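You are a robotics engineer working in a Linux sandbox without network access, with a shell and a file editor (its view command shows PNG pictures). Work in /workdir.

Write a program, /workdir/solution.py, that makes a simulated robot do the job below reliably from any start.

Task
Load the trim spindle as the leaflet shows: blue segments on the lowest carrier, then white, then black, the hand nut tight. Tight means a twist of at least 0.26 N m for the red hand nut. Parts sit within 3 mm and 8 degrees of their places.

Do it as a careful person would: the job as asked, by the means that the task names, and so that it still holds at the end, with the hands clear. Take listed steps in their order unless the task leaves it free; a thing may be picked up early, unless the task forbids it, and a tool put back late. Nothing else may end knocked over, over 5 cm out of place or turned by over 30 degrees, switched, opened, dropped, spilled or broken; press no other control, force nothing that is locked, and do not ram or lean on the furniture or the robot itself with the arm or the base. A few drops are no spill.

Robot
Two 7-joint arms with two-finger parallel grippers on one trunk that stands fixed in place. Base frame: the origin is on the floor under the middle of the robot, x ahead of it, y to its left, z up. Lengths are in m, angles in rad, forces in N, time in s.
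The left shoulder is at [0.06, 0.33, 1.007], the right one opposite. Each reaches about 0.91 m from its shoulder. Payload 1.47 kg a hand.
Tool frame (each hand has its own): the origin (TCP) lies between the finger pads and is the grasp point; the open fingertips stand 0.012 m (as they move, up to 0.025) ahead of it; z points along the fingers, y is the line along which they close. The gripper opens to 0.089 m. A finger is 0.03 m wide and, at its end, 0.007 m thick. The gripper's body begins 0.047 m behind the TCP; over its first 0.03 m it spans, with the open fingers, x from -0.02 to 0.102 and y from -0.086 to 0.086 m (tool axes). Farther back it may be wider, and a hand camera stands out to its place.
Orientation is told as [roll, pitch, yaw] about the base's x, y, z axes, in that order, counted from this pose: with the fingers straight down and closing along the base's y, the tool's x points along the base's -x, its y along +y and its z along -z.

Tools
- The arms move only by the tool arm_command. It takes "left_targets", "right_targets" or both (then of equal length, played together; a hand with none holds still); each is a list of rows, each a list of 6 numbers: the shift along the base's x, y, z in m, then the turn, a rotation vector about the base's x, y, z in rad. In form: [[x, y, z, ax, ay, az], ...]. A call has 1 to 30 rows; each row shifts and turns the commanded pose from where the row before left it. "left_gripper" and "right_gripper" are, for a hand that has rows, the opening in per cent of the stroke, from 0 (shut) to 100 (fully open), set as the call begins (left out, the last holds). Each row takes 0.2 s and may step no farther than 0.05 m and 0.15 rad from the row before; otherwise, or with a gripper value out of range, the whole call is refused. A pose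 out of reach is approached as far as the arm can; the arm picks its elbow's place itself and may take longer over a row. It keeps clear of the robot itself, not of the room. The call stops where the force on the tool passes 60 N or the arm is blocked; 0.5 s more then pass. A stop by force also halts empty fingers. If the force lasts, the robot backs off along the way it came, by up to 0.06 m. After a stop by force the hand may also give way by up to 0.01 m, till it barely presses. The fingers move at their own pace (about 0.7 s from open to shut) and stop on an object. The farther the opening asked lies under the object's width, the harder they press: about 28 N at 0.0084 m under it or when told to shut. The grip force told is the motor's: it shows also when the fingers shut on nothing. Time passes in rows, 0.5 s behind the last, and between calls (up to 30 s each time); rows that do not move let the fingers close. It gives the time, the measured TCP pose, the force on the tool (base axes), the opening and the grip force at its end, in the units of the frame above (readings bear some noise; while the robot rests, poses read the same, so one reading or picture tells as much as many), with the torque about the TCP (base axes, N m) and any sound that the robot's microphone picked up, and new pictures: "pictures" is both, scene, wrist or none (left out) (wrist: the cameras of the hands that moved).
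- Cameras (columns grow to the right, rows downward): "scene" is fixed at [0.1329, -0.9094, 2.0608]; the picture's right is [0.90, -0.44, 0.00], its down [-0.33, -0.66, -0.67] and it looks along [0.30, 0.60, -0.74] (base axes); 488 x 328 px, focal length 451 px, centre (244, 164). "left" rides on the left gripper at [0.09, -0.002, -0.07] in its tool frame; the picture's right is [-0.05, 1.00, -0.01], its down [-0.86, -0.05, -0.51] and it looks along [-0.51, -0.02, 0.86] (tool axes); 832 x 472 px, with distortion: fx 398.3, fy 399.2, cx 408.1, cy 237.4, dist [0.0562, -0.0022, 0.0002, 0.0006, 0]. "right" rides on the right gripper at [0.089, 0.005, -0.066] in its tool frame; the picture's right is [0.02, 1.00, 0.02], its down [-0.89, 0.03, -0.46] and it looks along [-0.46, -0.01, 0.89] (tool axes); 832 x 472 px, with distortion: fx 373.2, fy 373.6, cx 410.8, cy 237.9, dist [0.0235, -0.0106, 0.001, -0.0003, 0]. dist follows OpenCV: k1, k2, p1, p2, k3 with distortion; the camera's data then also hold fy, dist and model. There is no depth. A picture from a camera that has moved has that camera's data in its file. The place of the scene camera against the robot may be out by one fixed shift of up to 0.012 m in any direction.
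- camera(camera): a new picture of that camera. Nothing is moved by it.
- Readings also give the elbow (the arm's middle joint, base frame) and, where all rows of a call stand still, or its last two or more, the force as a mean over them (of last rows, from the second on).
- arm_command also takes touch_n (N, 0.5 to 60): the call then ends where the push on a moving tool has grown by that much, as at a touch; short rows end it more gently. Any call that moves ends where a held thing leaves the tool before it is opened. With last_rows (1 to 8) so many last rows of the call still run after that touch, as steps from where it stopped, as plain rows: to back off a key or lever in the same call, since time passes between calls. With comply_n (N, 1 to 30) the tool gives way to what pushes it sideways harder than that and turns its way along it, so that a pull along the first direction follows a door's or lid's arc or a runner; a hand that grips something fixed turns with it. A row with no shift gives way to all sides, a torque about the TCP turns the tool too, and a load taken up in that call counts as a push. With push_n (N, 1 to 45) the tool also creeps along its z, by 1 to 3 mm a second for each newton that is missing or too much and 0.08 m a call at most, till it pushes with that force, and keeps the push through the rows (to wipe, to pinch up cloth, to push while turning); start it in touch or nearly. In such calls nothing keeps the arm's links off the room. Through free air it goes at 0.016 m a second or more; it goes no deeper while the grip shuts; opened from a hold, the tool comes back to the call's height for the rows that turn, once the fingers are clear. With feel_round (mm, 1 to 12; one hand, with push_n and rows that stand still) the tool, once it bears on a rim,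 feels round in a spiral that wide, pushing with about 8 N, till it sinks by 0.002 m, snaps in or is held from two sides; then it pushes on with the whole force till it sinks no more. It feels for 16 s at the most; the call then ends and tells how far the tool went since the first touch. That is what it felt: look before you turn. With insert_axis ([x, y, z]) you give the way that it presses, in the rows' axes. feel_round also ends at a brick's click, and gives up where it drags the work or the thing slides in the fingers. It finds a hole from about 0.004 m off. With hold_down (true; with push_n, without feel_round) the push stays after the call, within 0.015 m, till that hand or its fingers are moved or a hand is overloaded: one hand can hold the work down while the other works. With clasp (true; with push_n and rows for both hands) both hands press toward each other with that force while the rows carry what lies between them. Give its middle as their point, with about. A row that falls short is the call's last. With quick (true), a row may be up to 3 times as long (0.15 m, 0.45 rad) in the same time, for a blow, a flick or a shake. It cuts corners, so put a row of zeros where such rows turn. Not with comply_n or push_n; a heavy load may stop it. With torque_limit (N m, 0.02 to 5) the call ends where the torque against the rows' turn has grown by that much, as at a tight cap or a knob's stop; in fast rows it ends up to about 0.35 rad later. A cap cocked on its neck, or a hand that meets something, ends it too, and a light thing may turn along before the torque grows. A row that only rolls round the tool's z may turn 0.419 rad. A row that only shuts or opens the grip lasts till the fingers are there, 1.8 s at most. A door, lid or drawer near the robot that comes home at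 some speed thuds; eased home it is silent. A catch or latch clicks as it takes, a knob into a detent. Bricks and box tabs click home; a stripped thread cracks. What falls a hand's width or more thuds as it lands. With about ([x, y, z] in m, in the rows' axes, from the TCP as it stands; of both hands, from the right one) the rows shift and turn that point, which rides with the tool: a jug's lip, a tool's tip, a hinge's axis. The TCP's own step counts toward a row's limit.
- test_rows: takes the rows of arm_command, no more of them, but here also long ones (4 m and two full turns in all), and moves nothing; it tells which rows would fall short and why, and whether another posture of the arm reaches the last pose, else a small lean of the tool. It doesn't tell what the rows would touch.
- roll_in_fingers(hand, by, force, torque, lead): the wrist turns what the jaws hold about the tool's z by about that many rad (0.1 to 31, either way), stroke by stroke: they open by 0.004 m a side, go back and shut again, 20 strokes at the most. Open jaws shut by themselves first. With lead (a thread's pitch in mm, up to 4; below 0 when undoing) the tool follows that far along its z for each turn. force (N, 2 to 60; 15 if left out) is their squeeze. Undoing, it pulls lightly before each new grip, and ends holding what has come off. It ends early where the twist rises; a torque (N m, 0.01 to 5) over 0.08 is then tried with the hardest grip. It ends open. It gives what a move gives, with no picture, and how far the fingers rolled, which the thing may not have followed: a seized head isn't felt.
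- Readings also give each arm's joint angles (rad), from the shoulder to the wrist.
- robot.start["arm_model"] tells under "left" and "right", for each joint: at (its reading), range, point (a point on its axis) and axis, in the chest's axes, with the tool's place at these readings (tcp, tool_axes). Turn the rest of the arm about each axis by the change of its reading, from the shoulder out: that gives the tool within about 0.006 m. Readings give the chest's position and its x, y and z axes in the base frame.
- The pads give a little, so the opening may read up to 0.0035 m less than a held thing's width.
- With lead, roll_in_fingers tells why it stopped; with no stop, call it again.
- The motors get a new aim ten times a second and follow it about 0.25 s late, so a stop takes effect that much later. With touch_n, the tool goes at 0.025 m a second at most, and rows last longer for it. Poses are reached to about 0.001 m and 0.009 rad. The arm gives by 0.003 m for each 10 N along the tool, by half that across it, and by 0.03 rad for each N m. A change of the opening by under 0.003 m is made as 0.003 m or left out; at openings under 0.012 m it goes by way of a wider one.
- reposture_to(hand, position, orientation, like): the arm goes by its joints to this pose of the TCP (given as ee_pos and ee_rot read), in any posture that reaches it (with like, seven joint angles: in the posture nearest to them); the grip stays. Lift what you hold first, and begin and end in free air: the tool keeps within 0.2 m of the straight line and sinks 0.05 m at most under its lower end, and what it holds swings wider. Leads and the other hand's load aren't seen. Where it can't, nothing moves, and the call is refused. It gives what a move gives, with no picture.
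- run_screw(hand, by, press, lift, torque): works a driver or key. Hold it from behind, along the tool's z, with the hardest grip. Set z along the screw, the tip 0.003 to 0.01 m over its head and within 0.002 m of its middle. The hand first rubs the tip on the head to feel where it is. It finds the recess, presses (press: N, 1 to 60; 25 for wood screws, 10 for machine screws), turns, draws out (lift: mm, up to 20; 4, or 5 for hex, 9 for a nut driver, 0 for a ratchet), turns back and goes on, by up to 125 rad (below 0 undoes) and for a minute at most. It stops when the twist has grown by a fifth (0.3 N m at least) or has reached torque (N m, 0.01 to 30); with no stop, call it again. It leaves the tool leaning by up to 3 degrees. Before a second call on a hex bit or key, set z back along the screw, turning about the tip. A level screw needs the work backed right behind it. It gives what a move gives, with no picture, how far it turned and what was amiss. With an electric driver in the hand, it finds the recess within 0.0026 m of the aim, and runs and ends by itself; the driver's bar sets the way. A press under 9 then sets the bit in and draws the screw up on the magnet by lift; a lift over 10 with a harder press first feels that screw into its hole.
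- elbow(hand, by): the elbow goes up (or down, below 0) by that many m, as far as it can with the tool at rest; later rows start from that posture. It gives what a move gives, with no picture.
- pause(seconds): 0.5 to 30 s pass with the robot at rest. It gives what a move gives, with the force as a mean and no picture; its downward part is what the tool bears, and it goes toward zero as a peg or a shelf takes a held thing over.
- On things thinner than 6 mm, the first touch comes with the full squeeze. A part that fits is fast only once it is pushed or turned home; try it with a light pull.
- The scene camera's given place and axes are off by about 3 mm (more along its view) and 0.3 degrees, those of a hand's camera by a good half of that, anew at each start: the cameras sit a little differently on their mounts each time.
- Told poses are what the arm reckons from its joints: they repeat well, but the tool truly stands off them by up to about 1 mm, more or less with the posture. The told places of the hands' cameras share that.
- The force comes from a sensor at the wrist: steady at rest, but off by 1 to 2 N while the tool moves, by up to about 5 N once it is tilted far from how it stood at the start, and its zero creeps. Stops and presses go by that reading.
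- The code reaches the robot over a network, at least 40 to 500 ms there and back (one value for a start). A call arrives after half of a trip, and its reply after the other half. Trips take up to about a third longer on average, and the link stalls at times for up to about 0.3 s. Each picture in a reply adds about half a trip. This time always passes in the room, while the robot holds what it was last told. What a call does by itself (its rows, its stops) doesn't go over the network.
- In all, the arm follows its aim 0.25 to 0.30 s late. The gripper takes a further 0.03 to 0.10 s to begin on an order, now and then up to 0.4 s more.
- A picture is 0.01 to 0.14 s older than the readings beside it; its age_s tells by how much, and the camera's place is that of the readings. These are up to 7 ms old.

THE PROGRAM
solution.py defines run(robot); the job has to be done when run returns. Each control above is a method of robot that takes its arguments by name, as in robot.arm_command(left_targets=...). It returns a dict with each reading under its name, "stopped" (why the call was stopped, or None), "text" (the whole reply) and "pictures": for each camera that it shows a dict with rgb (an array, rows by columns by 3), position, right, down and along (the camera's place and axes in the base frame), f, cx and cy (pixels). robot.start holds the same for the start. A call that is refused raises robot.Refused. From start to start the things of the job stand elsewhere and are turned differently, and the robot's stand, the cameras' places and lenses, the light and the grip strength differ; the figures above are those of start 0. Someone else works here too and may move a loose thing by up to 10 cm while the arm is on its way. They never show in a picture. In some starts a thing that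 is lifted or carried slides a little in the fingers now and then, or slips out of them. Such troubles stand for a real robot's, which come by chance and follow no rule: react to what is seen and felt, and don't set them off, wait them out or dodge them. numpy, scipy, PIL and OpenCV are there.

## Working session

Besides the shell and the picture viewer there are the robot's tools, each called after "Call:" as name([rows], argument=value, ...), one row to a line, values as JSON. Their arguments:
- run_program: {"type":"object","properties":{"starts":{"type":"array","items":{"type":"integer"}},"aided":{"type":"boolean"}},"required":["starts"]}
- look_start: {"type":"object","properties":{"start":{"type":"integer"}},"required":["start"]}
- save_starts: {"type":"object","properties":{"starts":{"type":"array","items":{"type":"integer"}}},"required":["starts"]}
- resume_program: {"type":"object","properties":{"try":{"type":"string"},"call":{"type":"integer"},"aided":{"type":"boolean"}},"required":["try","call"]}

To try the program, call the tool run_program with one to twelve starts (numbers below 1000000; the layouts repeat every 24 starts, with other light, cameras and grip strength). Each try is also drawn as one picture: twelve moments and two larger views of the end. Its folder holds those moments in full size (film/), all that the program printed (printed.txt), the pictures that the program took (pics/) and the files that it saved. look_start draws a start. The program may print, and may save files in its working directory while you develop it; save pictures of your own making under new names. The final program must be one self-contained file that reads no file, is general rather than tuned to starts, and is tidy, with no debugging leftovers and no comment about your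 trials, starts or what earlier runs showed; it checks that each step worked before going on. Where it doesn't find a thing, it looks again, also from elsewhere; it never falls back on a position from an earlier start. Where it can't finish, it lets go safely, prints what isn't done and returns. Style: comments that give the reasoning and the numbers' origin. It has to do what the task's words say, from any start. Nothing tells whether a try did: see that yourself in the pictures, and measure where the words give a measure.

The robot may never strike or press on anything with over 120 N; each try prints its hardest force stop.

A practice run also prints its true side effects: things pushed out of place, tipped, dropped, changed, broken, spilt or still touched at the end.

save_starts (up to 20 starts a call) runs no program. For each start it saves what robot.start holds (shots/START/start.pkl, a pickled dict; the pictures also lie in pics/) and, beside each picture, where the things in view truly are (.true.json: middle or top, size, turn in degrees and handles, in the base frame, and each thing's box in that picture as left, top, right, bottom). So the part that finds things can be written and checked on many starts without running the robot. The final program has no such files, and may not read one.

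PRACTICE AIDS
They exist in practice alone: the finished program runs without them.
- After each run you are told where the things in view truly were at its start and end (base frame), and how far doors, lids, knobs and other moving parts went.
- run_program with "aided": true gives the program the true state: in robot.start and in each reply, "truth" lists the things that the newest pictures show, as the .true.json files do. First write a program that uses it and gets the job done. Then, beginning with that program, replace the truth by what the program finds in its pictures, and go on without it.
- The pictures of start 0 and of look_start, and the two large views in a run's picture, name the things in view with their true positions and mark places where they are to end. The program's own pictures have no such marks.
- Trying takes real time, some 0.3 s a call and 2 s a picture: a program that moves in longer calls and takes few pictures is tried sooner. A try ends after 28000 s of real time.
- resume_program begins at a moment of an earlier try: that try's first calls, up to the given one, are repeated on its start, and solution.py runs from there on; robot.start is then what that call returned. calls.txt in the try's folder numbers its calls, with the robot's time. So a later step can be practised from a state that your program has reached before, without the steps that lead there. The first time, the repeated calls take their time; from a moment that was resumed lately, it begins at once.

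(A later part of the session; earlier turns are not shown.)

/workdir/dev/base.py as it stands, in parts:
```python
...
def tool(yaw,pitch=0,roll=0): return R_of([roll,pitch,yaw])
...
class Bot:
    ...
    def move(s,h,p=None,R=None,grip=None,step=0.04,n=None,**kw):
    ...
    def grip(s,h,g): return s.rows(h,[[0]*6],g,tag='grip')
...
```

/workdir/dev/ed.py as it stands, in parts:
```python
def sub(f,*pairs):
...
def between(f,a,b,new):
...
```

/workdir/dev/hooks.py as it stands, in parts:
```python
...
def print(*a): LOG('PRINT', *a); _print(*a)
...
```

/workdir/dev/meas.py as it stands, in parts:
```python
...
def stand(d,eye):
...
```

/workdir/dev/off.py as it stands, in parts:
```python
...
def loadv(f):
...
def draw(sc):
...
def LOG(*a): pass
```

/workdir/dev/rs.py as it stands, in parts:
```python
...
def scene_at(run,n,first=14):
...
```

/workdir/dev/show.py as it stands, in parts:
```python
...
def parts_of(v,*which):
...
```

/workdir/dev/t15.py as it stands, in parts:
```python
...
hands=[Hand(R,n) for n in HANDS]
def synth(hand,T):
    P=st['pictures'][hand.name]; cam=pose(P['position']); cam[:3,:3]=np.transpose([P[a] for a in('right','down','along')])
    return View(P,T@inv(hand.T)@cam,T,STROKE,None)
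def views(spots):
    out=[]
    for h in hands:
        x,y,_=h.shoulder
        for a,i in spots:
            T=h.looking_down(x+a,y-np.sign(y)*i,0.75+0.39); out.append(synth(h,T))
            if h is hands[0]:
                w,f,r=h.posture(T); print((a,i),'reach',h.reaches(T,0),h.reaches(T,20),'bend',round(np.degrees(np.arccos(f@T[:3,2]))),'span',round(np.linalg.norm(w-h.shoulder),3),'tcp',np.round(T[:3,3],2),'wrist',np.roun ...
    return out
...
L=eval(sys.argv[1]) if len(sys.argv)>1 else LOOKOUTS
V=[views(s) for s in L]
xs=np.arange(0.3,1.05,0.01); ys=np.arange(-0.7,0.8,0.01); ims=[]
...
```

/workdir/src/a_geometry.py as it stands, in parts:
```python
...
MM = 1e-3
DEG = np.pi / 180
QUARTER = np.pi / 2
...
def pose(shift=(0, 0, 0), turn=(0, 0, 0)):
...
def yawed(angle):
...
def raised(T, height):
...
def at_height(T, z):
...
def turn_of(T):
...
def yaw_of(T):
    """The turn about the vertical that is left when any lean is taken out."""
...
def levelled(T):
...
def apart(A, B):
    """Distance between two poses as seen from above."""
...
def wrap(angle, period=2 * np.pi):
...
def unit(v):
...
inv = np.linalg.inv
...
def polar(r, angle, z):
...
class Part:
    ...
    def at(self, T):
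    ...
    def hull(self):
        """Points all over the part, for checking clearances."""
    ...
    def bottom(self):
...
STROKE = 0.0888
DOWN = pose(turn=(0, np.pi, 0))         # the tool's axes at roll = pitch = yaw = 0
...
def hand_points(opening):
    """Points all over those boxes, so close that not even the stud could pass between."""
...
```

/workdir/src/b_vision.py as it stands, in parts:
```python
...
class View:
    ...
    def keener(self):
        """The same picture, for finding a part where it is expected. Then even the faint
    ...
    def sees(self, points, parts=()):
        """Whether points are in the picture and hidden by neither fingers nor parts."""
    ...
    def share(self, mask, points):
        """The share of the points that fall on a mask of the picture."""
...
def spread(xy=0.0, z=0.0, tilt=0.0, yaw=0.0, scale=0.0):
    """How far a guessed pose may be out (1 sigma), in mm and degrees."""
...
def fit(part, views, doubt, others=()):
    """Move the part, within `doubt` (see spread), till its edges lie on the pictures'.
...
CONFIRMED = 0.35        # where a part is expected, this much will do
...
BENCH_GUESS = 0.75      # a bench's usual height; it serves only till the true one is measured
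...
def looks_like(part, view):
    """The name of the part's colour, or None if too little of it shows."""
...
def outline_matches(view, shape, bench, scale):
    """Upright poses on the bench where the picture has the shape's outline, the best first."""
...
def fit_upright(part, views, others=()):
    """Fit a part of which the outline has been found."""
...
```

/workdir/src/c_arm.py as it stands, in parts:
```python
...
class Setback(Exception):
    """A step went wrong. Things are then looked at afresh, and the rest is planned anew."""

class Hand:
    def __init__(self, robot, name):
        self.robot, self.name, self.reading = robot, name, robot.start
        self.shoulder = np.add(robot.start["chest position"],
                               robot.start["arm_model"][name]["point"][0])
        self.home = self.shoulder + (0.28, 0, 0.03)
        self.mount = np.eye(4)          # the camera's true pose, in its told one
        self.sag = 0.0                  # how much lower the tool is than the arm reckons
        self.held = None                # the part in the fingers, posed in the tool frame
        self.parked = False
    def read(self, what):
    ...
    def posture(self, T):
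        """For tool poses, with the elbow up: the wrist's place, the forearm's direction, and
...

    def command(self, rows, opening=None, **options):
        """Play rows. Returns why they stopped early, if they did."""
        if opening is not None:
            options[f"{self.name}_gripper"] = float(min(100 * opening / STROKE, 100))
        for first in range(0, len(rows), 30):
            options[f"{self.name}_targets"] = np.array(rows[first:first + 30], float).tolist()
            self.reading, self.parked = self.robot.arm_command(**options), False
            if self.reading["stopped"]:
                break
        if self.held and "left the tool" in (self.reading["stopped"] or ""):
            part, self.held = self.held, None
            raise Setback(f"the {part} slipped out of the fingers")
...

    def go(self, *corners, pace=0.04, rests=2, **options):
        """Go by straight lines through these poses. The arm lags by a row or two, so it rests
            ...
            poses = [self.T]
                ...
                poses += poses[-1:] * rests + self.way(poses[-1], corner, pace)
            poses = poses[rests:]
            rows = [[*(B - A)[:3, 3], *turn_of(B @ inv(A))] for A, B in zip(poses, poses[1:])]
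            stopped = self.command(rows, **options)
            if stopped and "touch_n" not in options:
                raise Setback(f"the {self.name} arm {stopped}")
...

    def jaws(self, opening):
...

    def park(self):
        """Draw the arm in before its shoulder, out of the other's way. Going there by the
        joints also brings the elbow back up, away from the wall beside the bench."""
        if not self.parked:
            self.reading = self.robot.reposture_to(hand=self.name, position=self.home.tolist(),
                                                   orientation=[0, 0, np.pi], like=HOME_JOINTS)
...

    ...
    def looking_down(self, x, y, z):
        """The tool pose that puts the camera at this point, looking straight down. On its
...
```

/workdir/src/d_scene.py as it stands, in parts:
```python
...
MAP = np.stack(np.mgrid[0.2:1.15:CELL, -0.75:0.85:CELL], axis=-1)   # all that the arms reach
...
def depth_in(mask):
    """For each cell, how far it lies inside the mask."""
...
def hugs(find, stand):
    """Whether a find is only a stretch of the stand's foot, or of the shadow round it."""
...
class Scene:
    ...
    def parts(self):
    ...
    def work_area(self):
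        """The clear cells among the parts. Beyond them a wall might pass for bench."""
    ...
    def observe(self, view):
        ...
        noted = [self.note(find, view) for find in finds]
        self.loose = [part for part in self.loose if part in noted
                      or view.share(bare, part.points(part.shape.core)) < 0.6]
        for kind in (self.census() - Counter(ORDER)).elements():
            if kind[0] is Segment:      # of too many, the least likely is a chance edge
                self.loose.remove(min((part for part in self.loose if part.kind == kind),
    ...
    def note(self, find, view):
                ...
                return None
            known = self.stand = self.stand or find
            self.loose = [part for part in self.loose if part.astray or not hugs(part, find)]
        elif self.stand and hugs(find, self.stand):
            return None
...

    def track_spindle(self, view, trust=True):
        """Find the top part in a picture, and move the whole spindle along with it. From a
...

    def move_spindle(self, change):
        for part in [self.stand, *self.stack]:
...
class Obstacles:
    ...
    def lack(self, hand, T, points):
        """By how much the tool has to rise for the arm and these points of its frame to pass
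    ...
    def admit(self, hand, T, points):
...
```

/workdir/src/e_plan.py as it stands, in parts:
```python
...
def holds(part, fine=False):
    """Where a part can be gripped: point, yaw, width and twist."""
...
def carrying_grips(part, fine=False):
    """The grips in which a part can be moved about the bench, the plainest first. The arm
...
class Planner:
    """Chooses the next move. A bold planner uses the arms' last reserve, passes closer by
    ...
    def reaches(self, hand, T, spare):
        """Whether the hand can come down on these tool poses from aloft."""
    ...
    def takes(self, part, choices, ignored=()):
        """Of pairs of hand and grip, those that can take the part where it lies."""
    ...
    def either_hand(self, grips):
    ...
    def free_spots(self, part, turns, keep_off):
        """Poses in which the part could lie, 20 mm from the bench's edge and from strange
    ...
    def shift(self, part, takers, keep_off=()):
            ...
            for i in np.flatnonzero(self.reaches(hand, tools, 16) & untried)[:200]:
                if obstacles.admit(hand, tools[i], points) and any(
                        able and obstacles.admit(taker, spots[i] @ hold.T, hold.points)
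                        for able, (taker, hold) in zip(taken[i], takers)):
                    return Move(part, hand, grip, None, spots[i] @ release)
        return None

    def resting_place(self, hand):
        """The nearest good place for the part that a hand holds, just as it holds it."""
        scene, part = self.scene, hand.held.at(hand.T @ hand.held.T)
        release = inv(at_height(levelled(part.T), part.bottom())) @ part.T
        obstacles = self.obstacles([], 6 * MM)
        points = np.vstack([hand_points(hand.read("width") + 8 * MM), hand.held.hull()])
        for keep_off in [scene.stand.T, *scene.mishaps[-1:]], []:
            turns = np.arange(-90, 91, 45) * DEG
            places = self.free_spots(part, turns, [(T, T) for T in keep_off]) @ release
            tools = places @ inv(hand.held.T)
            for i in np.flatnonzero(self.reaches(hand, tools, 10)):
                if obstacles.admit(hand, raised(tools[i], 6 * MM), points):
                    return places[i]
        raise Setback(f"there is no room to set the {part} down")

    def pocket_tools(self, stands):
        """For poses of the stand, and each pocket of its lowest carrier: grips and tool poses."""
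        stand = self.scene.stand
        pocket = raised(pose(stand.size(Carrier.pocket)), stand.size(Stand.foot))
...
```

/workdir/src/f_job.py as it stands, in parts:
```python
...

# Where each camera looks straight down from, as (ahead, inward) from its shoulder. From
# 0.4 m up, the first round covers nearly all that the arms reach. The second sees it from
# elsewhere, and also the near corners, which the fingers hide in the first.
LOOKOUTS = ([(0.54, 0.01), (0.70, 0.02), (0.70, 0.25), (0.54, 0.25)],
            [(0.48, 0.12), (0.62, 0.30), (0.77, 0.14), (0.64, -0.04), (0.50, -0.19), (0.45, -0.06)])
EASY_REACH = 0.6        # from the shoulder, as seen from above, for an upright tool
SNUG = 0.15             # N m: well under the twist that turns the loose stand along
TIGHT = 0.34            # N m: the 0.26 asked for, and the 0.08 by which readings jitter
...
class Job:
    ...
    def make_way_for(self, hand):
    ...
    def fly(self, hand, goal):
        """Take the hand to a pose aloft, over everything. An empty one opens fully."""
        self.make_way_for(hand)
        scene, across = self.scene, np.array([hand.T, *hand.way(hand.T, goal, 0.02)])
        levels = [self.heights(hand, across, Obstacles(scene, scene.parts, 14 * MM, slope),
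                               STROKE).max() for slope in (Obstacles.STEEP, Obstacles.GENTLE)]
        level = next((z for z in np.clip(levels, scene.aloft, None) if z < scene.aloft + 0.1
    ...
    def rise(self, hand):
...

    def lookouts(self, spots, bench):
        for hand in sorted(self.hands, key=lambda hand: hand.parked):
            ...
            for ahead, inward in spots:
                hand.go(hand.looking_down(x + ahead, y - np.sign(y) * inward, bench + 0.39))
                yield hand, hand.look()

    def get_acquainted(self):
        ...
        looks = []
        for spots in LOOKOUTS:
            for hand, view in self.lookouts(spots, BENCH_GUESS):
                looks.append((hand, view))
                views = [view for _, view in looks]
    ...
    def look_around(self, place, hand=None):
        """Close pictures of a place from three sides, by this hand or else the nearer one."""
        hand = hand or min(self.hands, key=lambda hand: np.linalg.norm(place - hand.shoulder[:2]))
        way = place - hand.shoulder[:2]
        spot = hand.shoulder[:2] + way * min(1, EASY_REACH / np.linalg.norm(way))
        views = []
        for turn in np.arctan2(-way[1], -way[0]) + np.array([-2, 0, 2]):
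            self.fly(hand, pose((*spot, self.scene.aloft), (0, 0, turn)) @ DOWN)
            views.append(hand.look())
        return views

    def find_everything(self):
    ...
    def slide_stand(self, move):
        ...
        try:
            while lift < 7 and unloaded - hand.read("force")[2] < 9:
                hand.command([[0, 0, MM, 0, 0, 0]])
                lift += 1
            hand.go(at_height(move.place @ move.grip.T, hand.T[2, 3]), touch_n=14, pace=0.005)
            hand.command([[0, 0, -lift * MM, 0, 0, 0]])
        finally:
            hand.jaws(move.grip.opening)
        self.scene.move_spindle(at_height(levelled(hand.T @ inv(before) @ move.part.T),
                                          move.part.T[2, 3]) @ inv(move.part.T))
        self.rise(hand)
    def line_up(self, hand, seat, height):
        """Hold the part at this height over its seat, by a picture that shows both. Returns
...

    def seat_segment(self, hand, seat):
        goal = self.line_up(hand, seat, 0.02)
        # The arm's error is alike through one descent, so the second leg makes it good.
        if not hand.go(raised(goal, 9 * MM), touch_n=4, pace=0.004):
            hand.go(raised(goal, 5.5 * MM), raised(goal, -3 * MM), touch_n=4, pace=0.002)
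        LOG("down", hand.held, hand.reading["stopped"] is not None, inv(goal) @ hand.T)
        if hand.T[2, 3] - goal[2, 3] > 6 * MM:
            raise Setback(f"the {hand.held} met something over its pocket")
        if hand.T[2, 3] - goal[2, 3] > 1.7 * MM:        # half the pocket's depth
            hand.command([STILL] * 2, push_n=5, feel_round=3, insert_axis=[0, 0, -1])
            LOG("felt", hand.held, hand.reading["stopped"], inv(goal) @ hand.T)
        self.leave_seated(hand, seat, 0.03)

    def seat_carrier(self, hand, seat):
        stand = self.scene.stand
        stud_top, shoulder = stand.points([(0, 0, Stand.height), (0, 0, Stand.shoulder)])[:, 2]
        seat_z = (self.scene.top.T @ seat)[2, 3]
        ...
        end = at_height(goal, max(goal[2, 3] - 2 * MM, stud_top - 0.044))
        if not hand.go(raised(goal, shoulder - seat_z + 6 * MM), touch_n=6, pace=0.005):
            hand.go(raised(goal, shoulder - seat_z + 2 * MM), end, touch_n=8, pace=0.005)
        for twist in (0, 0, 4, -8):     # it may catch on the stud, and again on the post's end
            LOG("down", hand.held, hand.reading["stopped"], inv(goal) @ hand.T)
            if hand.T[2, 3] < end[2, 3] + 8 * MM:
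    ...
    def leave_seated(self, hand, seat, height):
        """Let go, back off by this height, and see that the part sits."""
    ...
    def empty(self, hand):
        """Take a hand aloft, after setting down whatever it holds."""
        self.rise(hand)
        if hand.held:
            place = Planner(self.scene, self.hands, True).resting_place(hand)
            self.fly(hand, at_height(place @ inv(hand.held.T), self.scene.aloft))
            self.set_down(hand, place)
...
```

```bash
cd /workdir/dev && cat ed.py && cat > e10.py <<'EOF'
from ed import *
# --- lookouts
between('f', '# Where each camera looks straight down from', 'EASY_REACH =', '''# Where each camera looks straight down from, as (ahead, inward) from its shoulder. From
# 0.4 m up, the first round covers nearly all that the arms reach. The second sees it from
# elsewhere, and with the jaws nearly shut, since open they hide the near corners. None lies
# far outside the shoulder: a wall may stand there.
LOOKOUTS = ((STROKE, [(0.54, 0.01), (0.70, 0.02), (0.70, 0.25), (0.54, 0.25)]),
            (0.02, [(0.48, 0.18), (0.62, 0.30), (0.77, 0.14), (0.64, -0.04), (0.47, -0.03)]))
''')
sub('f', '''    def lookouts(self, spots, bench):''', '''    def lookouts(self, opening, spots, bench):''',
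'''                hand.go(hand.looking_down(x + ahead, y - np.sign(y) * inward, bench + 0.39))
''', '''                hand.go(hand.looking_down(x + ahead, y - np.sign(y) * inward, bench + 0.39),
                        opening=opening)
''',
'''        for spots in LOOKOUTS:
            for hand, view in self.lookouts(spots, BENCH_GUESS):''', '''        for tour in LOOKOUTS:
            for hand, view in self.lookouts(*tour, BENCH_GUESS):''',
'''        for spots in LOOKOUTS:
            known, views = list(scene.loose), []
            for _, view in self.lookouts(spots, scene.bench):''', '''        for tour in LOOKOUTS:
            known, views = list(scene.loose), []
            for _, view in self.lookouts(*tour, scene.bench):''',
# --- look_around
'''        """Close pictures of a place from three sides, by this hand or else the nearer one."""
        hand = hand or min(self.hands, key=lambda hand: np.linalg.norm(place - hand.shoulder[:2]))
        way = place - hand.shoulder[:2]
        spot = hand.shoulder[:2] + way * min(1, EASY_REACH / np.linalg.norm(way))
        views = []
        for turn in np.arctan2(-way[1], -way[0]) + np.array([-2, 0, 2]):
''', '''        """Close pictures of a place from three sides, by this hand or else the nearer one.
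        It turns over the nearest spot that is in easy reach and, for the wall's sake, well
        among the parts."""
        hand = hand or min(self.hands, key=lambda hand: np.linalg.norm(place - hand.shoulder[:2]))
        too_far = (np.linalg.norm(MAP - hand.shoulder[:2], axis=2) - EASY_REACH).clip(0)
        outside = depth_in(self.scene.work_area()) < 0.04
        cost = np.linalg.norm(MAP - place, axis=2) + 3 * too_far + outside
        spot, views = MAP.reshape(-1, 2)[cost.argmin()], []
        for turn in np.arctan2(*(hand.shoulder[:2] - spot)[::-1]) + np.array([-2, 0, 2]):
''',
# --- fly
'''        self.make_way_for(hand)
        scene, across =''', '''        self.make_way_for(hand)
        if not hand.held and not hand.passes(hand.T, goal):
            hand.park()
        scene, across =''',
# --- slide
'''        try:
            while lift < 7 and unloaded - hand.read("force")[2] < 9:
                hand.command([[0, 0, MM, 0, 0, 0]])
                lift += 1
            hand.go(at_height(move.place @ move.grip.T, hand.T[2, 3]), touch_n=14, pace=0.005)
            hand.command([[0, 0, -lift * MM, 0, 0, 0]])
        finally:
            hand.jaws(move.grip.opening)
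''', '''        while lift < 7 and unloaded - hand.read("force")[2] < 9:
            hand.command([[0, 0, MM, 0, 0, 0]])
            lift += 1
        goal = at_height(move.place @ move.grip.T, hand.T[2, 3])
        hand.command(rows_of([hand.T, *hand.way(hand.T, goal, 0.005)]), touch_n=14)
        hand.command([[0, 0, -lift * MM, 0, 0, 0]])
        hand.jaws(move.grip.opening)
''',
# --- empty
'''        """Take a hand aloft, after setting down whatever it holds."""
        self.rise(hand)
''', '''        """Take a hand aloft, after setting down whatever it holds."""
        if hand.flipped():
            hand.park()
        self.rise(hand)
''')
between('f', '    def seat_segment(self, hand, seat):', '    def seat_carrier', '''    def seat_segment(self, hand, seat):
        """Lower a segment into its pocket, which is 3 mm deep. If it stops over half way
        down, it is lined up afresh; in the end it may be left to slide in off its chamfer."""
        for allowed in (1.7, 1.7, 2.4):
            goal = self.line_up(hand, seat, 0.02)
            # The arm's error is alike through one descent, so the second leg makes it good.
            if not hand.go(raised(goal, 9 * MM), touch_n=4, pace=0.004):
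                hand.go(raised(goal, 5.5 * MM), raised(goal, -3 * MM), touch_n=4, pace=0.002)
            LOG("down", hand.held, hand.reading["stopped"] is not None, inv(goal) @ hand.T)
            if hand.T[2, 3] - goal[2, 3] < allowed * MM:
                return self.leave_seated(hand, seat, 0.03)
            hand.go(raised(goal, 0.02))
        self.scene.mishaps.append(goal)
        raise Setback(f"the {hand.held} doesn't go into its pocket")

''')
sub('f', '''        if not hand.go(raised(goal, shoulder - seat_z + 6 * MM), touch_n=6, pace=0.005):
            hand.go(raised(goal, shoulder - seat_z + 2 * MM), end, touch_n=8, pace=0.005)
        for twist in (0, 0, 4, -8):     # it may catch on the stud, and again on the post's end
''', '''        for force in (8, 12):           # the bore has 0.4 mm of play, less than the arm's error
            if hand.T[2, 3] > end[2, 3] + 8 * MM and not hand.go(
                    raised(goal, shoulder - seat_z + 6 * MM), touch_n=force - 2, pace=0.005):
                hand.go(raised(goal, shoulder - seat_z + 2 * MM), end, touch_n=force, pace=0.005)
                LOG("down", hand.held, hand.reading["stopped"], inv(goal) @ hand.T) if hand.reading["stopped"] and force == 8 and hand.T[2, 3] > end[2, 3] + 8 * MM else 0
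        for twist in (0, 0, 4, -8):     # it may catch on the stud, and again on the post's end
''')
# --- arm
sub('c', '''class Hand:
''', '''def rows_of(poses):
    return [[*(B - A)[:3, 3], *turn_of(B @ inv(A))] for A, B in zip(poses, poses[1:])]


class Hand:
''', '''            poses = poses[rests:]
            rows = [[*(B - A)[:3, 3], *turn_of(B @ inv(A))] for A, B in zip(poses, poses[1:])]
            stopped = self.command(rows, **options)
''', '''            stopped = self.command(rows_of(poses[rests:]), **options)
''', '''    def command(self, rows''', '''    def passes(self, A, B):
        """Whether the arm can follow that way. A leaning tool that has to turn far may
        straighten the wrist on it."""
        return self.reaches(np.array(self.way(A, B)), -4).all()

    def command(self, rows''', '''    def park(self):
        """Draw the arm in before its shoulder, out of the other's way. Going there by the
        joints also brings the elbow back up, away from the wall beside the bench."""
        if not self.parked:
''', '''    def flipped(self):
        """Whether the wrist has bent over backward, or has a joint at its stop."""
        *_, twist, bend, roll = self.read("joint angles")
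        return bend < 0 or max(abs(twist), abs(roll)) > 3.0

    def park(self):
        """Draw the arm in before its shoulder, out of the other's way. Going there by the
        joints also unwinds the wrist, and brings the elbow up, away from the wall beside the
        bench. On such a move the tool may sink by 5 cm, so it first rises by 8."""
        if not self.parked:
            if self.T[2, 3] < self.home[2] - 0.06:
                inward = unit((self.home - self.T[:3, 3])[:2])
                self.command([[0, 0, 0.03, 0, 0, 0], *2 * [[*inward * 0.02, 0.025, 0, 0, 0]]])
''')
# --- planner
sub('e', '''                if obstacles.admit(hand, tools[i], points) and any(
                        able and obstacles.admit(taker, spots[i] @ hold.T, hold.points)
                        for able, (taker, hold) in zip(taken[i], takers)):
''', '''                if (obstacles.admit(hand, tools[i], points)
                        and any(able and obstacles.admit(taker, spots[i] @ hold.T, hold.points)
                                for able, (taker, hold) in zip(taken[i], takers))
                        and hand.passes(raised(part.T @ grip.T, 0.04), raised(tools[i], 0.04))):
''')
between('e', '    def resting_place', '    def pocket_tools', '''    def resting_place(self, hand):
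        """The nearest good place for the part that a hand holds: upright, or else leaning
        just as it is held."""
        scene, part = self.scene, hand.held.at(hand.T @ hand.held.T)
        releases = np.eye(4), inv(at_height(levelled(part.T), part.bottom())) @ part.T
        obstacles = self.obstacles([], 6 * MM)
        points = np.vstack([hand_points(hand.read("width") + 8 * MM), hand.held.hull()])
        for keep_off, release in product([[scene.stand.T, *scene.mishaps[-1:]], []], releases):
            turns = np.arange(-90, 91, 45) * DEG
            places = self.free_spots(part, turns, [(T, T) for T in keep_off]) @ release
            tools = places @ inv(hand.held.T)
            for i in np.flatnonzero(self.reaches(hand, tools, 10)):
                if (obstacles.admit(hand, raised(tools[i], 6 * MM), points)
                        and hand.passes(hand.T, at_height(tools[i], scene.aloft))):
                    return places[i]
        raise Setback(f"there is no room to set the {part} down")

''')
# --- tracking
between('d', '    def track_spindle', '    def move_spindle', '''    def fit_top(self, view, T, doubt):
        """Fit the top part from a guessed pose. Returns the support and the pose."""
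        seen = self.top.at(T)
        others = [part.at(T @ inv(self.top.T) @ part.T) for part in [self.stand, *self.stack]
                  if part is not self.top]
        return fit(seen, [view], doubt, others), seen.T

    def find_top(self, view):
        """The top part's pose, wherever it is in a picture, or None. A carrier that lies on
        the bench looks a little smaller than one on the stand."""
        top = self.top
        for T in outline_matches(view, top.shape, top.T[2, 3], top.scale)[:6]:
            seen = top.at(T)
            if (looks_like(seen, view) == top.colour and fit_upright(seen, [view]) > CONFIRMED
                    and abs(self.fit_top(view, seen.T, spread(xy=6, z=10))[1] - T)[2, 3] < 7 * MM):
                turn = wrap(yaw_of(seen.T) - yaw_of(top.T), QUARTER)
                return pose(seen.T[:3, 3], (0, 0, yaw_of(top.T) + turn))
        return None

    def track_spindle(self, view, trust=True):
        """Find the top part in a picture, and move the whole spindle along with it. From a
        picture not to be trusted for fine work, only a gross move is taken. Returns
        whether the spindle was found."""
        top, turns = self.top, self.top.shape is Carrier
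        # The arm's reckoning is out by up to 1 mm, with the posture, in height too.
        support, T = self.fit_top(view.keener(), top.T, spread(xy=3, z=trust, yaw=2 * turns))
        # A carrier's round edges fit however it has been turned, so other turns are tried too.
        for guess in [T @ yawed(turn * DEG) for turn in (-33, -21, -9, 9, 21, 33, 45) * turns]:
            other_support, other = self.fit_top(view.keener(), guess, spread(xy=2, yaw=3))
            if other_support > support + 0.03:
                LOG("turned", support, other_support)
                support, T = other_support, other
        LOG("track", support, inv(top.T) @ T) if trust else 0
        if support < CONFIRMED - 0.08 * bool(view.held):    # a held part hides the best edges
            T = self.find_top(view)
        if T is not None and (trust or apart(T, top.T) > 6 * MM):
            self.move_spindle(T @ inv(top.T))
        return T is not None

''')
sub('d', '''            known = self.stand = self.stand or find
            self.loose = [part for part in self.loose if part.astray or not hugs(part, find)]
''', '''            known = self.stand = self.stand or find
''', '''        self.loose = [part for part in self.loose if part in noted
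                      or view.share(bare, part.points(part.shape.core)) < 0.6]
''', '''        self.loose = [part for part in self.loose
                      if (part in noted or view.share(bare, part.points(part.shape.core)) < 0.6)
                      and (part.astray or not self.stand or not hugs(part, self.stand))]
''')
EOF
python e10.py; cat rs.py; cat tplan.py | head -60
```

```text
def sub(f,*pairs):
    import glob
    p=glob.glob(f'/workdir/src/{f}*.py')[0]; s=open(p).read()
    for a,b in zip(pairs[::2],pairs[1::2]):
        assert s.count(a)==1,(s.count(a),a)
        s=s.replace(a,b)
    open(p,'w').write(s)
def between(f,a,b,new):
    import glob
    p=glob.glob(f'/workdir/src/{f}*.py')[0]; s=open(p).read()
    assert s.count(a)==1,(s.count(a),a)
    i=s.index(a); j=s.index(b,i) if b else len(s)
    open(p,'w').write(s[:i]+new+s[j:])
from show import *
import os
def scene_at(run,n,first=14):
    d=f'/workdir/runs/{run}'; v=loadv(f'{d}/v{n}.pkl')
    st=parts_of(v,'stand')[0]
    cache=f'/tmp/clear_{run}.pkl'
    if os.path.exists(cache): clear,fp=pickle.load(open(cache,'rb'))
    else:
        v0=loadv(f'{d}/v{first}.pkl'); car=[p for p in parts_of(v0,'loose') if p.shape is Carrier][0]
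        s=Scene(car)
        for k in list(range(first,-1,-1))+list(range(first)): s.observe(loadv(f'{d}/v{k}.pkl'))
        clear,fp=s.clear,s.footprints; pickle.dump((clear,fp),open(cache,'wb'))
    sc=Scene(st); sc.bench=np.median([p.T[2,3] for p in parts_of(v,'loose')]); sc.stand=st; sc.stack=parts_of(v,'stack'); sc.loose=parts_of(v,'loose'); sc.clear=clear; sc.footprints=fp
    for p in sc.loose: p.astray=tilt_of(p.T)>0.01 or p.T[2,3]>sc.bench+0.003
    r=FakeRobot(int(run.split('start')[1])); hands=[Hand(r,h) for h in HANDS]
    return sc,hands
from off import *
def simulate(S,s,verbose=True):
    hands=[Hand(FakeRobot(s),n) for n in HANDS]; out=[]; t0=time.time()
    for h in hands: h.parked=True
    for it in range(60):
        if len(S.stack)==16: break
        careful,bold=Planner(S,hands,False),Planner(S,hands,True)
        for tag,f in (('S',careful.stand_move),('S!',bold.stand_move),('',careful.next_move),('!',bold.next_move),('ROOM',bold.make_room)):
            m=f()
            if m: break
        else: out.append('STUCK '+str([(str(p),p.T[:2,3],round(yaw_of(p.T)/DEG)) for p in S.loose if (p.shape,p.colour)==S.wanted()[0]])+str(S.stand.T[:2,3])); break
        for h in hands: h.parked=h is not m.hand
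        nm=(m.part.colour[:3] if m.part.shape is Segment else m.part.shape.name[:3])
        if m.part not in S.loose: out.append(f'{tag}SLIDE{m.hand.name[0]}{m.grip.lean/DEG:.0f}({apart(m.place,m.part.T)*1e3:.0f}mm,{yaw_of(m.place@inv(m.part.T))/DEG:.0f})'); S.move_spindle(m.place@inv(m.part.T))
        elif m.seat is None: out.append(f'{tag}>{nm}.{m.hand.name[0]}{m.grip.lean/DEG:.0f}{"x" if m.grip.width<.02 else ""}{"t" if m.grip.twist else ""}'); m.part.T=m.place
        else: out.append(f'{tag}{nm.upper()}.{m.hand.name[0]}'); S.loose.remove(m.part); m.part.T=S.top.T@m.seat; S.stack.append(m.part)
    if verbose or len(S.stack)<16 or len(out)>33 or any('ROOM' in o for o in out): print(s,len(out),round(time.time()-t0),' '.join(out),flush=True)
    return len(S.stack)==16
if __name__=='__main__':
    for f in sorted(glob.glob('scene*.pkl')): simulate(pickle.load(open(f,'rb')),int(f[5:-4]))
```

```bash
cd /workdir/dev && cat > t18.py <<'EOF'
from show import *
rng=np.random.default_rng(int(sys.argv[1]))
def scene_of(v):
    st=parts_of(v,'stand')[0]; sc=Scene(st); sc.stand=st; sc.stack=parts_of(v,'stack'); sc.loose=parts_of(v,'loose'); return sc
files=[f for f in glob.glob('/workdir/runs/03[012]*/v*.pkl') if 'start37' not in f]; rng.shuffle(files)
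n=m=bad=0; t=0; miss=0
for f in files:
    v=loadv(f)
    if not parts_of(v,'stack') or not v.truth: continue
    sc=scene_of(v); near=apart(v.tool,sc.top.T)<0.06 and v.tool[2,3]<0.95; high=v.tool[2,3]>0.98 and v.sees(sc.top.hull()).mean()>0.8
    tr=[x for x in v.truth if 'carrier' in x['name'] and np.linalg.norm(np.array(x['centre'])-sc.top.points((0,0,16)))<0.01]
    if not tr: continue
    err=lambda sc:(round(float(np.linalg.norm(sc.top.T[:2,3]-tr[0]['centre'][:2]))*1e3,1),round(float(wrap(yaw_of(sc.top.T)-tr[0]['yaw']*DEG,QUARTER)/DEG),1))
    if near and n<45:
        n+=1; t0=time.time(); sc.track_spindle(v); t+=time.time()-t0; e0=err(sc)
        sc=scene_of(v); a=rng.choice([-1,1])*rng.choice([5,7,10,15,27,39]); sc.move_spindle(sc.top.T@pose((*rng.normal(size=2)*.0015,0),(0,0,a*DEG))@inv(sc.top.T)); ok=sc.track_spindle(v); e1=err(sc)
        if max(abs(e0[1]),abs(e1[1]))>1.6 or abs(e0[0]-e1[0])>.6: bad+=1; print(f[14:],len(sc.stack),[str(p) for p in v.held],a,ok,e0,e1)
    elif high and m<25:
        m+=1; a=rng.uniform(0,7); sc.move_spindle(sc.top.T@pose(polar(.1,a,0),(0,0,a))@inv(sc.top.T)); ok=sc.track_spindle(v,False); e=err(sc)
        if not ok or e[0]>5 or abs(e[1])>3: miss+=1; print('HIGH',f[14:],len(sc.stack),ok,e)
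    if n>=45 and m>=25: break
print(n,bad,t/n,m,miss)
EOF
(OMP_NUM_THREADS=1 python t18.py 1 > /tmp/o1 2>&1 &  OMP_NUM_THREADS=1 python t18.py 2 > /tmp/o2 2>&1; wait); cat /tmp/o1 /tmp/o2
```

```text
030_start25/v29.pkl 3 ['blue segment'] -7 True (1.3, -0.2) (1.4, -4.0)
030_start35/v45.pkl 5 [] -39 True (1.1, -0.4) (1.2, -2.6)
032_start45/v60.pkl 10 [] -39 True (0.5, -0.1) (0.5, -2.0)
45 3 0.28770902421739364 14 0
030_start25/v87.pkl 15 [] 39 True (1.5, -0.1) (2.1, -0.1)
030_start34/v76.pkl 13 ['black segment'] 27 True (0.9, 0.5) (0.3, 0.3)
030_start34/v64.pkl 10 ['carrier'] 39 True (0.8, 0.1) (0.8, -2.8)
030_start38/v43.pkl 5 ['carrier'] -7 True (0.8, 0.1) (0.8, -5.4)
030_start39/v56.pkl 8 ['white segment'] 7 True (1.8, -0.6) (1.8, 1.9)
031_start44/v43.pkl 5 ['carrier'] -15 True (0.9, 0.3) (0.9, -2.8)
45 6 0.27067710558573405 14 0
```

```bash
cd /workdir/dev && cat > e11.py <<'EOF'
from ed import *
between('d', "        top, turns = self.top, self.top.shape is Carrier", '        LOG("track"', '''        top, keen, has_yaw = self.top, view.keener(), self.top.shape is Carrier
        # The arm's reckoning is out by up to 1 mm, with the posture, in height too.
        support, T = self.fit_top(keen, top.T, spread(xy=3, z=trust, yaw=2 * has_yaw))
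        if has_yaw:                     # its round edges fit however it has been turned
            doubt, turns = spread(xy=2, yaw=3), np.array([0, 8, -8, 19, -19, 32, -32, 45]) * DEG
            supports, poses = zip(*(self.fit_top(keen, T @ yawed(turn), doubt) for turn in turns))
            support, T = self.fit_top(keen, poses[np.argmax(supports - 0.05 * abs(turns))], doubt)
''')
EOF
python e11.py; (OMP_NUM_THREADS=1 python t18.py 1 > /tmp/o1 2>&1 &  OMP_NUM_THREADS=1 python t18.py 2 > /tmp/o2 2>&1; wait); cat /tmp/o1 /tmp/o2;  (OMP_NUM_THREADS=1 python t18.py 3 > /tmp/o1 2>&1 &  OMP_NUM_THREADS=1 python t18.py 4 > /tmp/o2 2>&1; wait); cat /tmp/o1 /tmp/o2
cat > t19.py <<'EOF'
from show import *
def scene_of(v):
    st=parts_of(v,'stand')[0]; sc=Scene(st); sc.stand=st; sc.stack=parts_of(v,'stack'); sc.loose=parts_of(v,'loose'); return sc
d='/workdir/runs/032_start37'
v=loadv(f'{d}/v66.pkl'); sc=scene_of(v); T=sc.top.T; print(sc.track_spindle(v), yaw_of(inv(T)@sc.top.T)/DEG)
ref=loadv(f'{d}/v108.pkl')
for k in [108,110]+list(range(119,130))+list(range(145,157)):
    v=loadv(f'{d}/v{k}.pkl'); sc=scene_of(ref); T=sc.find_top(v); print(k,np.round(v.tool[:3,3],2),None if T is None else np.round(T[:2,3],3),end=' | ')
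EOF
OMP_NUM_THREADS=1 python t19.py
```

```text
45 0 0.3465847969055176 14 0
032_start46/v61.pkl 10 [] 39 True (1.0, 0.0) (1.3, 35.3)
030_start34/v76.pkl 13 ['black segment'] 27 True (0.9, 0.5) (0.3, 0.4)
45 2 0.3341218524509006 14 0
45 0 0.3648202578226725 14 0
45 0 0.3525558948516846 14 0
True 10.05309426398921
108 [0.64 0.06 0.8 ] None | 110 [0.56 0.32 1.02] None | 119 [0.56 0.32 1.02] None | 120 [0.72 0.31 1.02] None | 121 [0.72 0.08 1.02] None | 122 [0.56 0.08 1.02] [ 0.512 -0.173] | 123 [ 0.56 -0.32  1.02] [ 0.512 -0.174] | 124 [ 0.72 -0.31  1.02] None | 125 [ 0.72 -0.08  1.02] None | 126 [ 0.56 -0.08  1.02] [ 0.512 -0.173] | 127 [ 0.49 -0.24  0.89] [ 0.511 -0.174] | 128 [ 0.49 -0.24  0.89] None | 129 [ 0.49 -0.24  0.89] [ 0.512 -0.174] | 145 [0.5  0.21 1.02] None | 146 [0.64 0.03 1.02] None | 147 [0.79 0.19 1.02] None | 148 [0.66 0.37 1.02] None | 149 [0.56 0.32 1.02] None | 150 [0.72 0.31 1.02] None | 151 [0.72 0.08 1.02] None | 152 [0.56 0.08 1.02] [ 0.512 -0.173] | 153 [ 0.56 -0.32  1.02] [ 0.513 -0.173] | 154 [ 0.72 -0.31  1.02] None | 155 [ 0.72 -0.08  1.02] None | 156 [ 0.56 -0.08  1.02] None | 
```

```bash
cd /workdir/dev && grep -n "def track_spindle" -A22 ../src/d_scene.py && cat > t20.py <<'EOF'
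from rs import *
def simulate(S,hands,name):
    out=[]; t0=time.time()
    for h in hands: h.parked=True
    for it in range(60):
        if len(S.stack)==16: break
        careful,bold=Planner(S,hands,False),Planner(S,hands,True)
        for tag,f in (('S',careful.stand_move),('S!',bold.stand_move),('',careful.seat_one),('!',bold.seat_one),('',careful.ready_one),('!',bold.ready_one),('ROOM',bold.make_room)):
            m=f()
            if m: break
        else: out.append('STUCK'); break
        for h in hands: h.parked=h is not m.hand
        nm=(m.part.colour[:3] if m.part.shape is Segment else m.part.shape.name[:3])
        if m.part not in S.loose: out.append(f'{tag}SLIDE'); S.move_spindle(m.place@inv(m.part.T))
        elif m.seat is None: out.append(f'{tag}>{nm}{m.grip.lean/DEG:.0f}'); m.part.T=m.place
        else:
            ok=m.hand.passes(raised(m.part.T@m.grip.T,.04),raised(S.top.T@m.seat@m.grip.T,.04))
            out.append(f'{tag}{nm.upper()[0]}'+('' if ok else '??')); S.loose.remove(m.part); m.part.T=S.top.T@m.seat; S.stack.append(m.part)
    print(name,len(out),round(time.time()-t0),' '.join(out),flush=True)
for run in sys.argv[1:]:
    sc,hands=scene_at(run,14); simulate(sc,hands,run)
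EOF
ls ../runs | grep -E "^0(27|29|30)" | tr '\n' ' '; echo; (OMP_NUM_THREADS=1 timeout 550 python t20.py 032_start31 032_start37 030_start40 > /tmp/o1 2>&1 & OMP_NUM_THREADS=1 timeout 550 python t20.py 032_start45 032_start46 031_start44 > /tmp/o2 2>&1; wait); cat /tmp/o1 /tmp/o2
```

```text
280:    def track_spindle(self, view, trust=True):
281-        """Find the top part in a picture, and move the whole spindle along with it. From a
282-        picture not to be trusted for fine work, only a gross move is taken. Returns
283-        whether the spindle was found."""
284-        top, keen, has_yaw = self.top, view.keener(), self.top.shape is Carrier
285-        # The arm's reckoning is out by up to 1 mm, with the posture, in height too.
286-        support, T = self.fit_top(keen, top.T, spread(xy=3, z=trust, yaw=2 * has_yaw))
287-        if has_yaw:                     # its round edges fit however it has been turned
288-            doubt, turns = spread(xy=2, yaw=3), np.array([0, 8, -8, 19, -19, 32, -32, 45]) * DEG
289-            supports, poses = zip(*(self.fit_top(keen, T @ yawed(turn), doubt) for turn in turns))
290-            support, T = self.fit_top(keen, poses[np.argmax(supports - 0.05 * abs(turns))], doubt)
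291-        LOG("track", support, inv(top.T) @ T) if trust else 0
292-        if support < CONFIRMED - 0.08 * bool(view.held):    # a held part hides the best edges
293-            T = self.find_top(view)
294-        if T is not None and (trust or apart(T, top.T) > 6 * MM):
295-            self.move_spindle(T @ inv(top.T))
296-        return T is not None
297-
298-    def move_spindle(self, change):
299-        for part in [self.stand, *self.stack]:
300-            part.T = change @ part.T
301-
302-
027_start13 027_start21 027_start22 027_start7 029_start24 029_start25 029_start26 029_start27 029_start28 029_start29 029_start30 029_start32 030_start25 030_start33 030_start34 030_start35 030_start36 030_start38 030_start39 030_start40 
032_start31 60 98 SSLIDE C B >blu0 B >blu20 B ROOM>whi0 ROOM>bla20 ROOM>bla0 ROOM>bla0 ROOM>whi-20 ROOM>whi0 ROOM>whi0 ROOM>nut0 ROOM>nut0 ROOM>nut0 ROOM>nut0 ROOM>nut0 ROOM>nut0 ROOM>nut0 ROOM>nut0 ROOM>nut0 ROOM>nut0 ROOM>nut0 ROOM>nut0 ROOM>nut0 ROOM>nut0 ROOM>nut0 ROOM>nut0 ROOM>nut0 ROOM>nut0 ROOM>nut0 ROOM>nut0 ROOM>nut0 ROOM>nut0 ROOM>nut0 ROOM>nut0 ROOM>nut0 ROOM>nut0 ROOM>nut0 ROOM>nut0 ROOM>nut0 ROOM>nut0 ROOM>nut0 ROOM>nut0 ROOM>nut0 ROOM>nut0 ROOM>nut0 ROOM>nut0 ROOM>nut0 ROOM>nut0 ROOM>nut0 ROOM>nut0 ROOM>nut0 ROOM>nut0 ROOM>nut0 ROOM>nut0 ROOM>nut0 ROOM>nut0
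032_start37 23 3 S>whi0 SSLIDE C B B >blu20 B >blu0 B !C W W W >whi0 W >car35 C B B !B >bla0 B !N
030_start40 60 140 S>nut0 S>nut0 S>bla0 S>whi0 S>whi0 S>whi0 S>whi0 S>whi0 S>whi0 S>whi0 S>whi0 S>whi0 S>whi0 S>whi0 S>whi0 S>whi0 S>whi0 S>whi0 S>whi0 S>whi0 S>whi0 S>whi0 S>whi0 S>whi0 S>whi0 S>whi0 S>whi0 S>whi0 S>whi0 S>whi0 S>whi0 S>whi0 S>whi0 S>whi0 S>whi0 S>whi0 S>whi0 S>whi0 S>whi0 S>whi0 S>whi0 S>whi0 S>whi0 S>whi0 S>whi0 S>whi0 S>whi0 S>whi0 S>whi0 S>whi0 S>whi0 S>whi0 S>whi0 S>whi0 S>whi0 S>whi0 S>whi0 S>whi0 S>whi0 S>whi0
032_start45 25 5 SSLIDE C B !B >blu0 B ROOM>blu55 >blu0 B C W W >whi-35 W >whi0 W C B >bla-20 B >bla20 B >bla0 B !N
032_start46 27 4 SSLIDE C >blu20 B >blu20 B >blu0 B >blu20 B C W !W >whi0 W >whi-35 W C B >bla0 B >bla35 B >bla0 B !>nut-20 N
031_start44 27 4 S>nut0 SSLIDE C B >blu0 B >blu-35 B >blu0 B C W >whi0 W >whi20 W >whi-20 W !C B >bla0 B >bla20 B >bla0 B N
```

```bash
cd /workdir/dev && sed -i 's/def synth(hand,T):/def synth(hand,T,op):/; s/T,STROKE,None)/T,op,None)/; s/def views(spots):/def views(op,spots):/; s/synth(h,T))/synth(h,T,op))/; s/V=\[views(s)/V=[views(*s)/' t15.py && OMP_NUM_THREADS=1 python t15.py | tail -5
```

```text
(0.48, 0.18) reach True True bend 38 span 0.363 tcp [0.5  0.15 1.03] wrist [0.32 0.2  1.22]
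(0.62, 0.3) reach True True bend 44 span 0.521 tcp [0.64 0.03 1.03] wrist [0.47 0.08 1.22]
(0.77, 0.14) reach True True bend 46 span 0.59 tcp [0.79 0.19 1.03] wrist [0.6  0.21 1.21]
(0.64, -0.04) reach True True bend 33 span 0.457 tcp [0.66 0.37 1.03] wrist [0.47 0.36 1.21]
(0.47, -0.03) reach True True bend 35 span 0.314 tcp [0.49 0.36 1.03] wrist [0.3  0.35 1.21]
```

View /workdir/dev/m1.png

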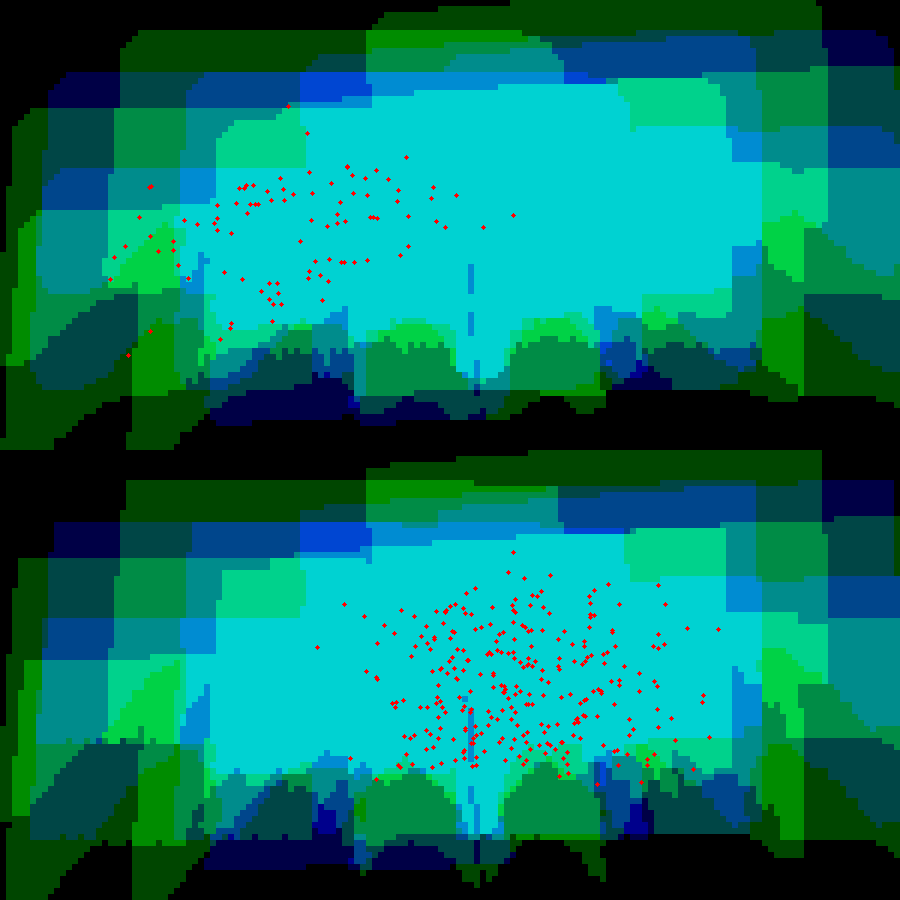

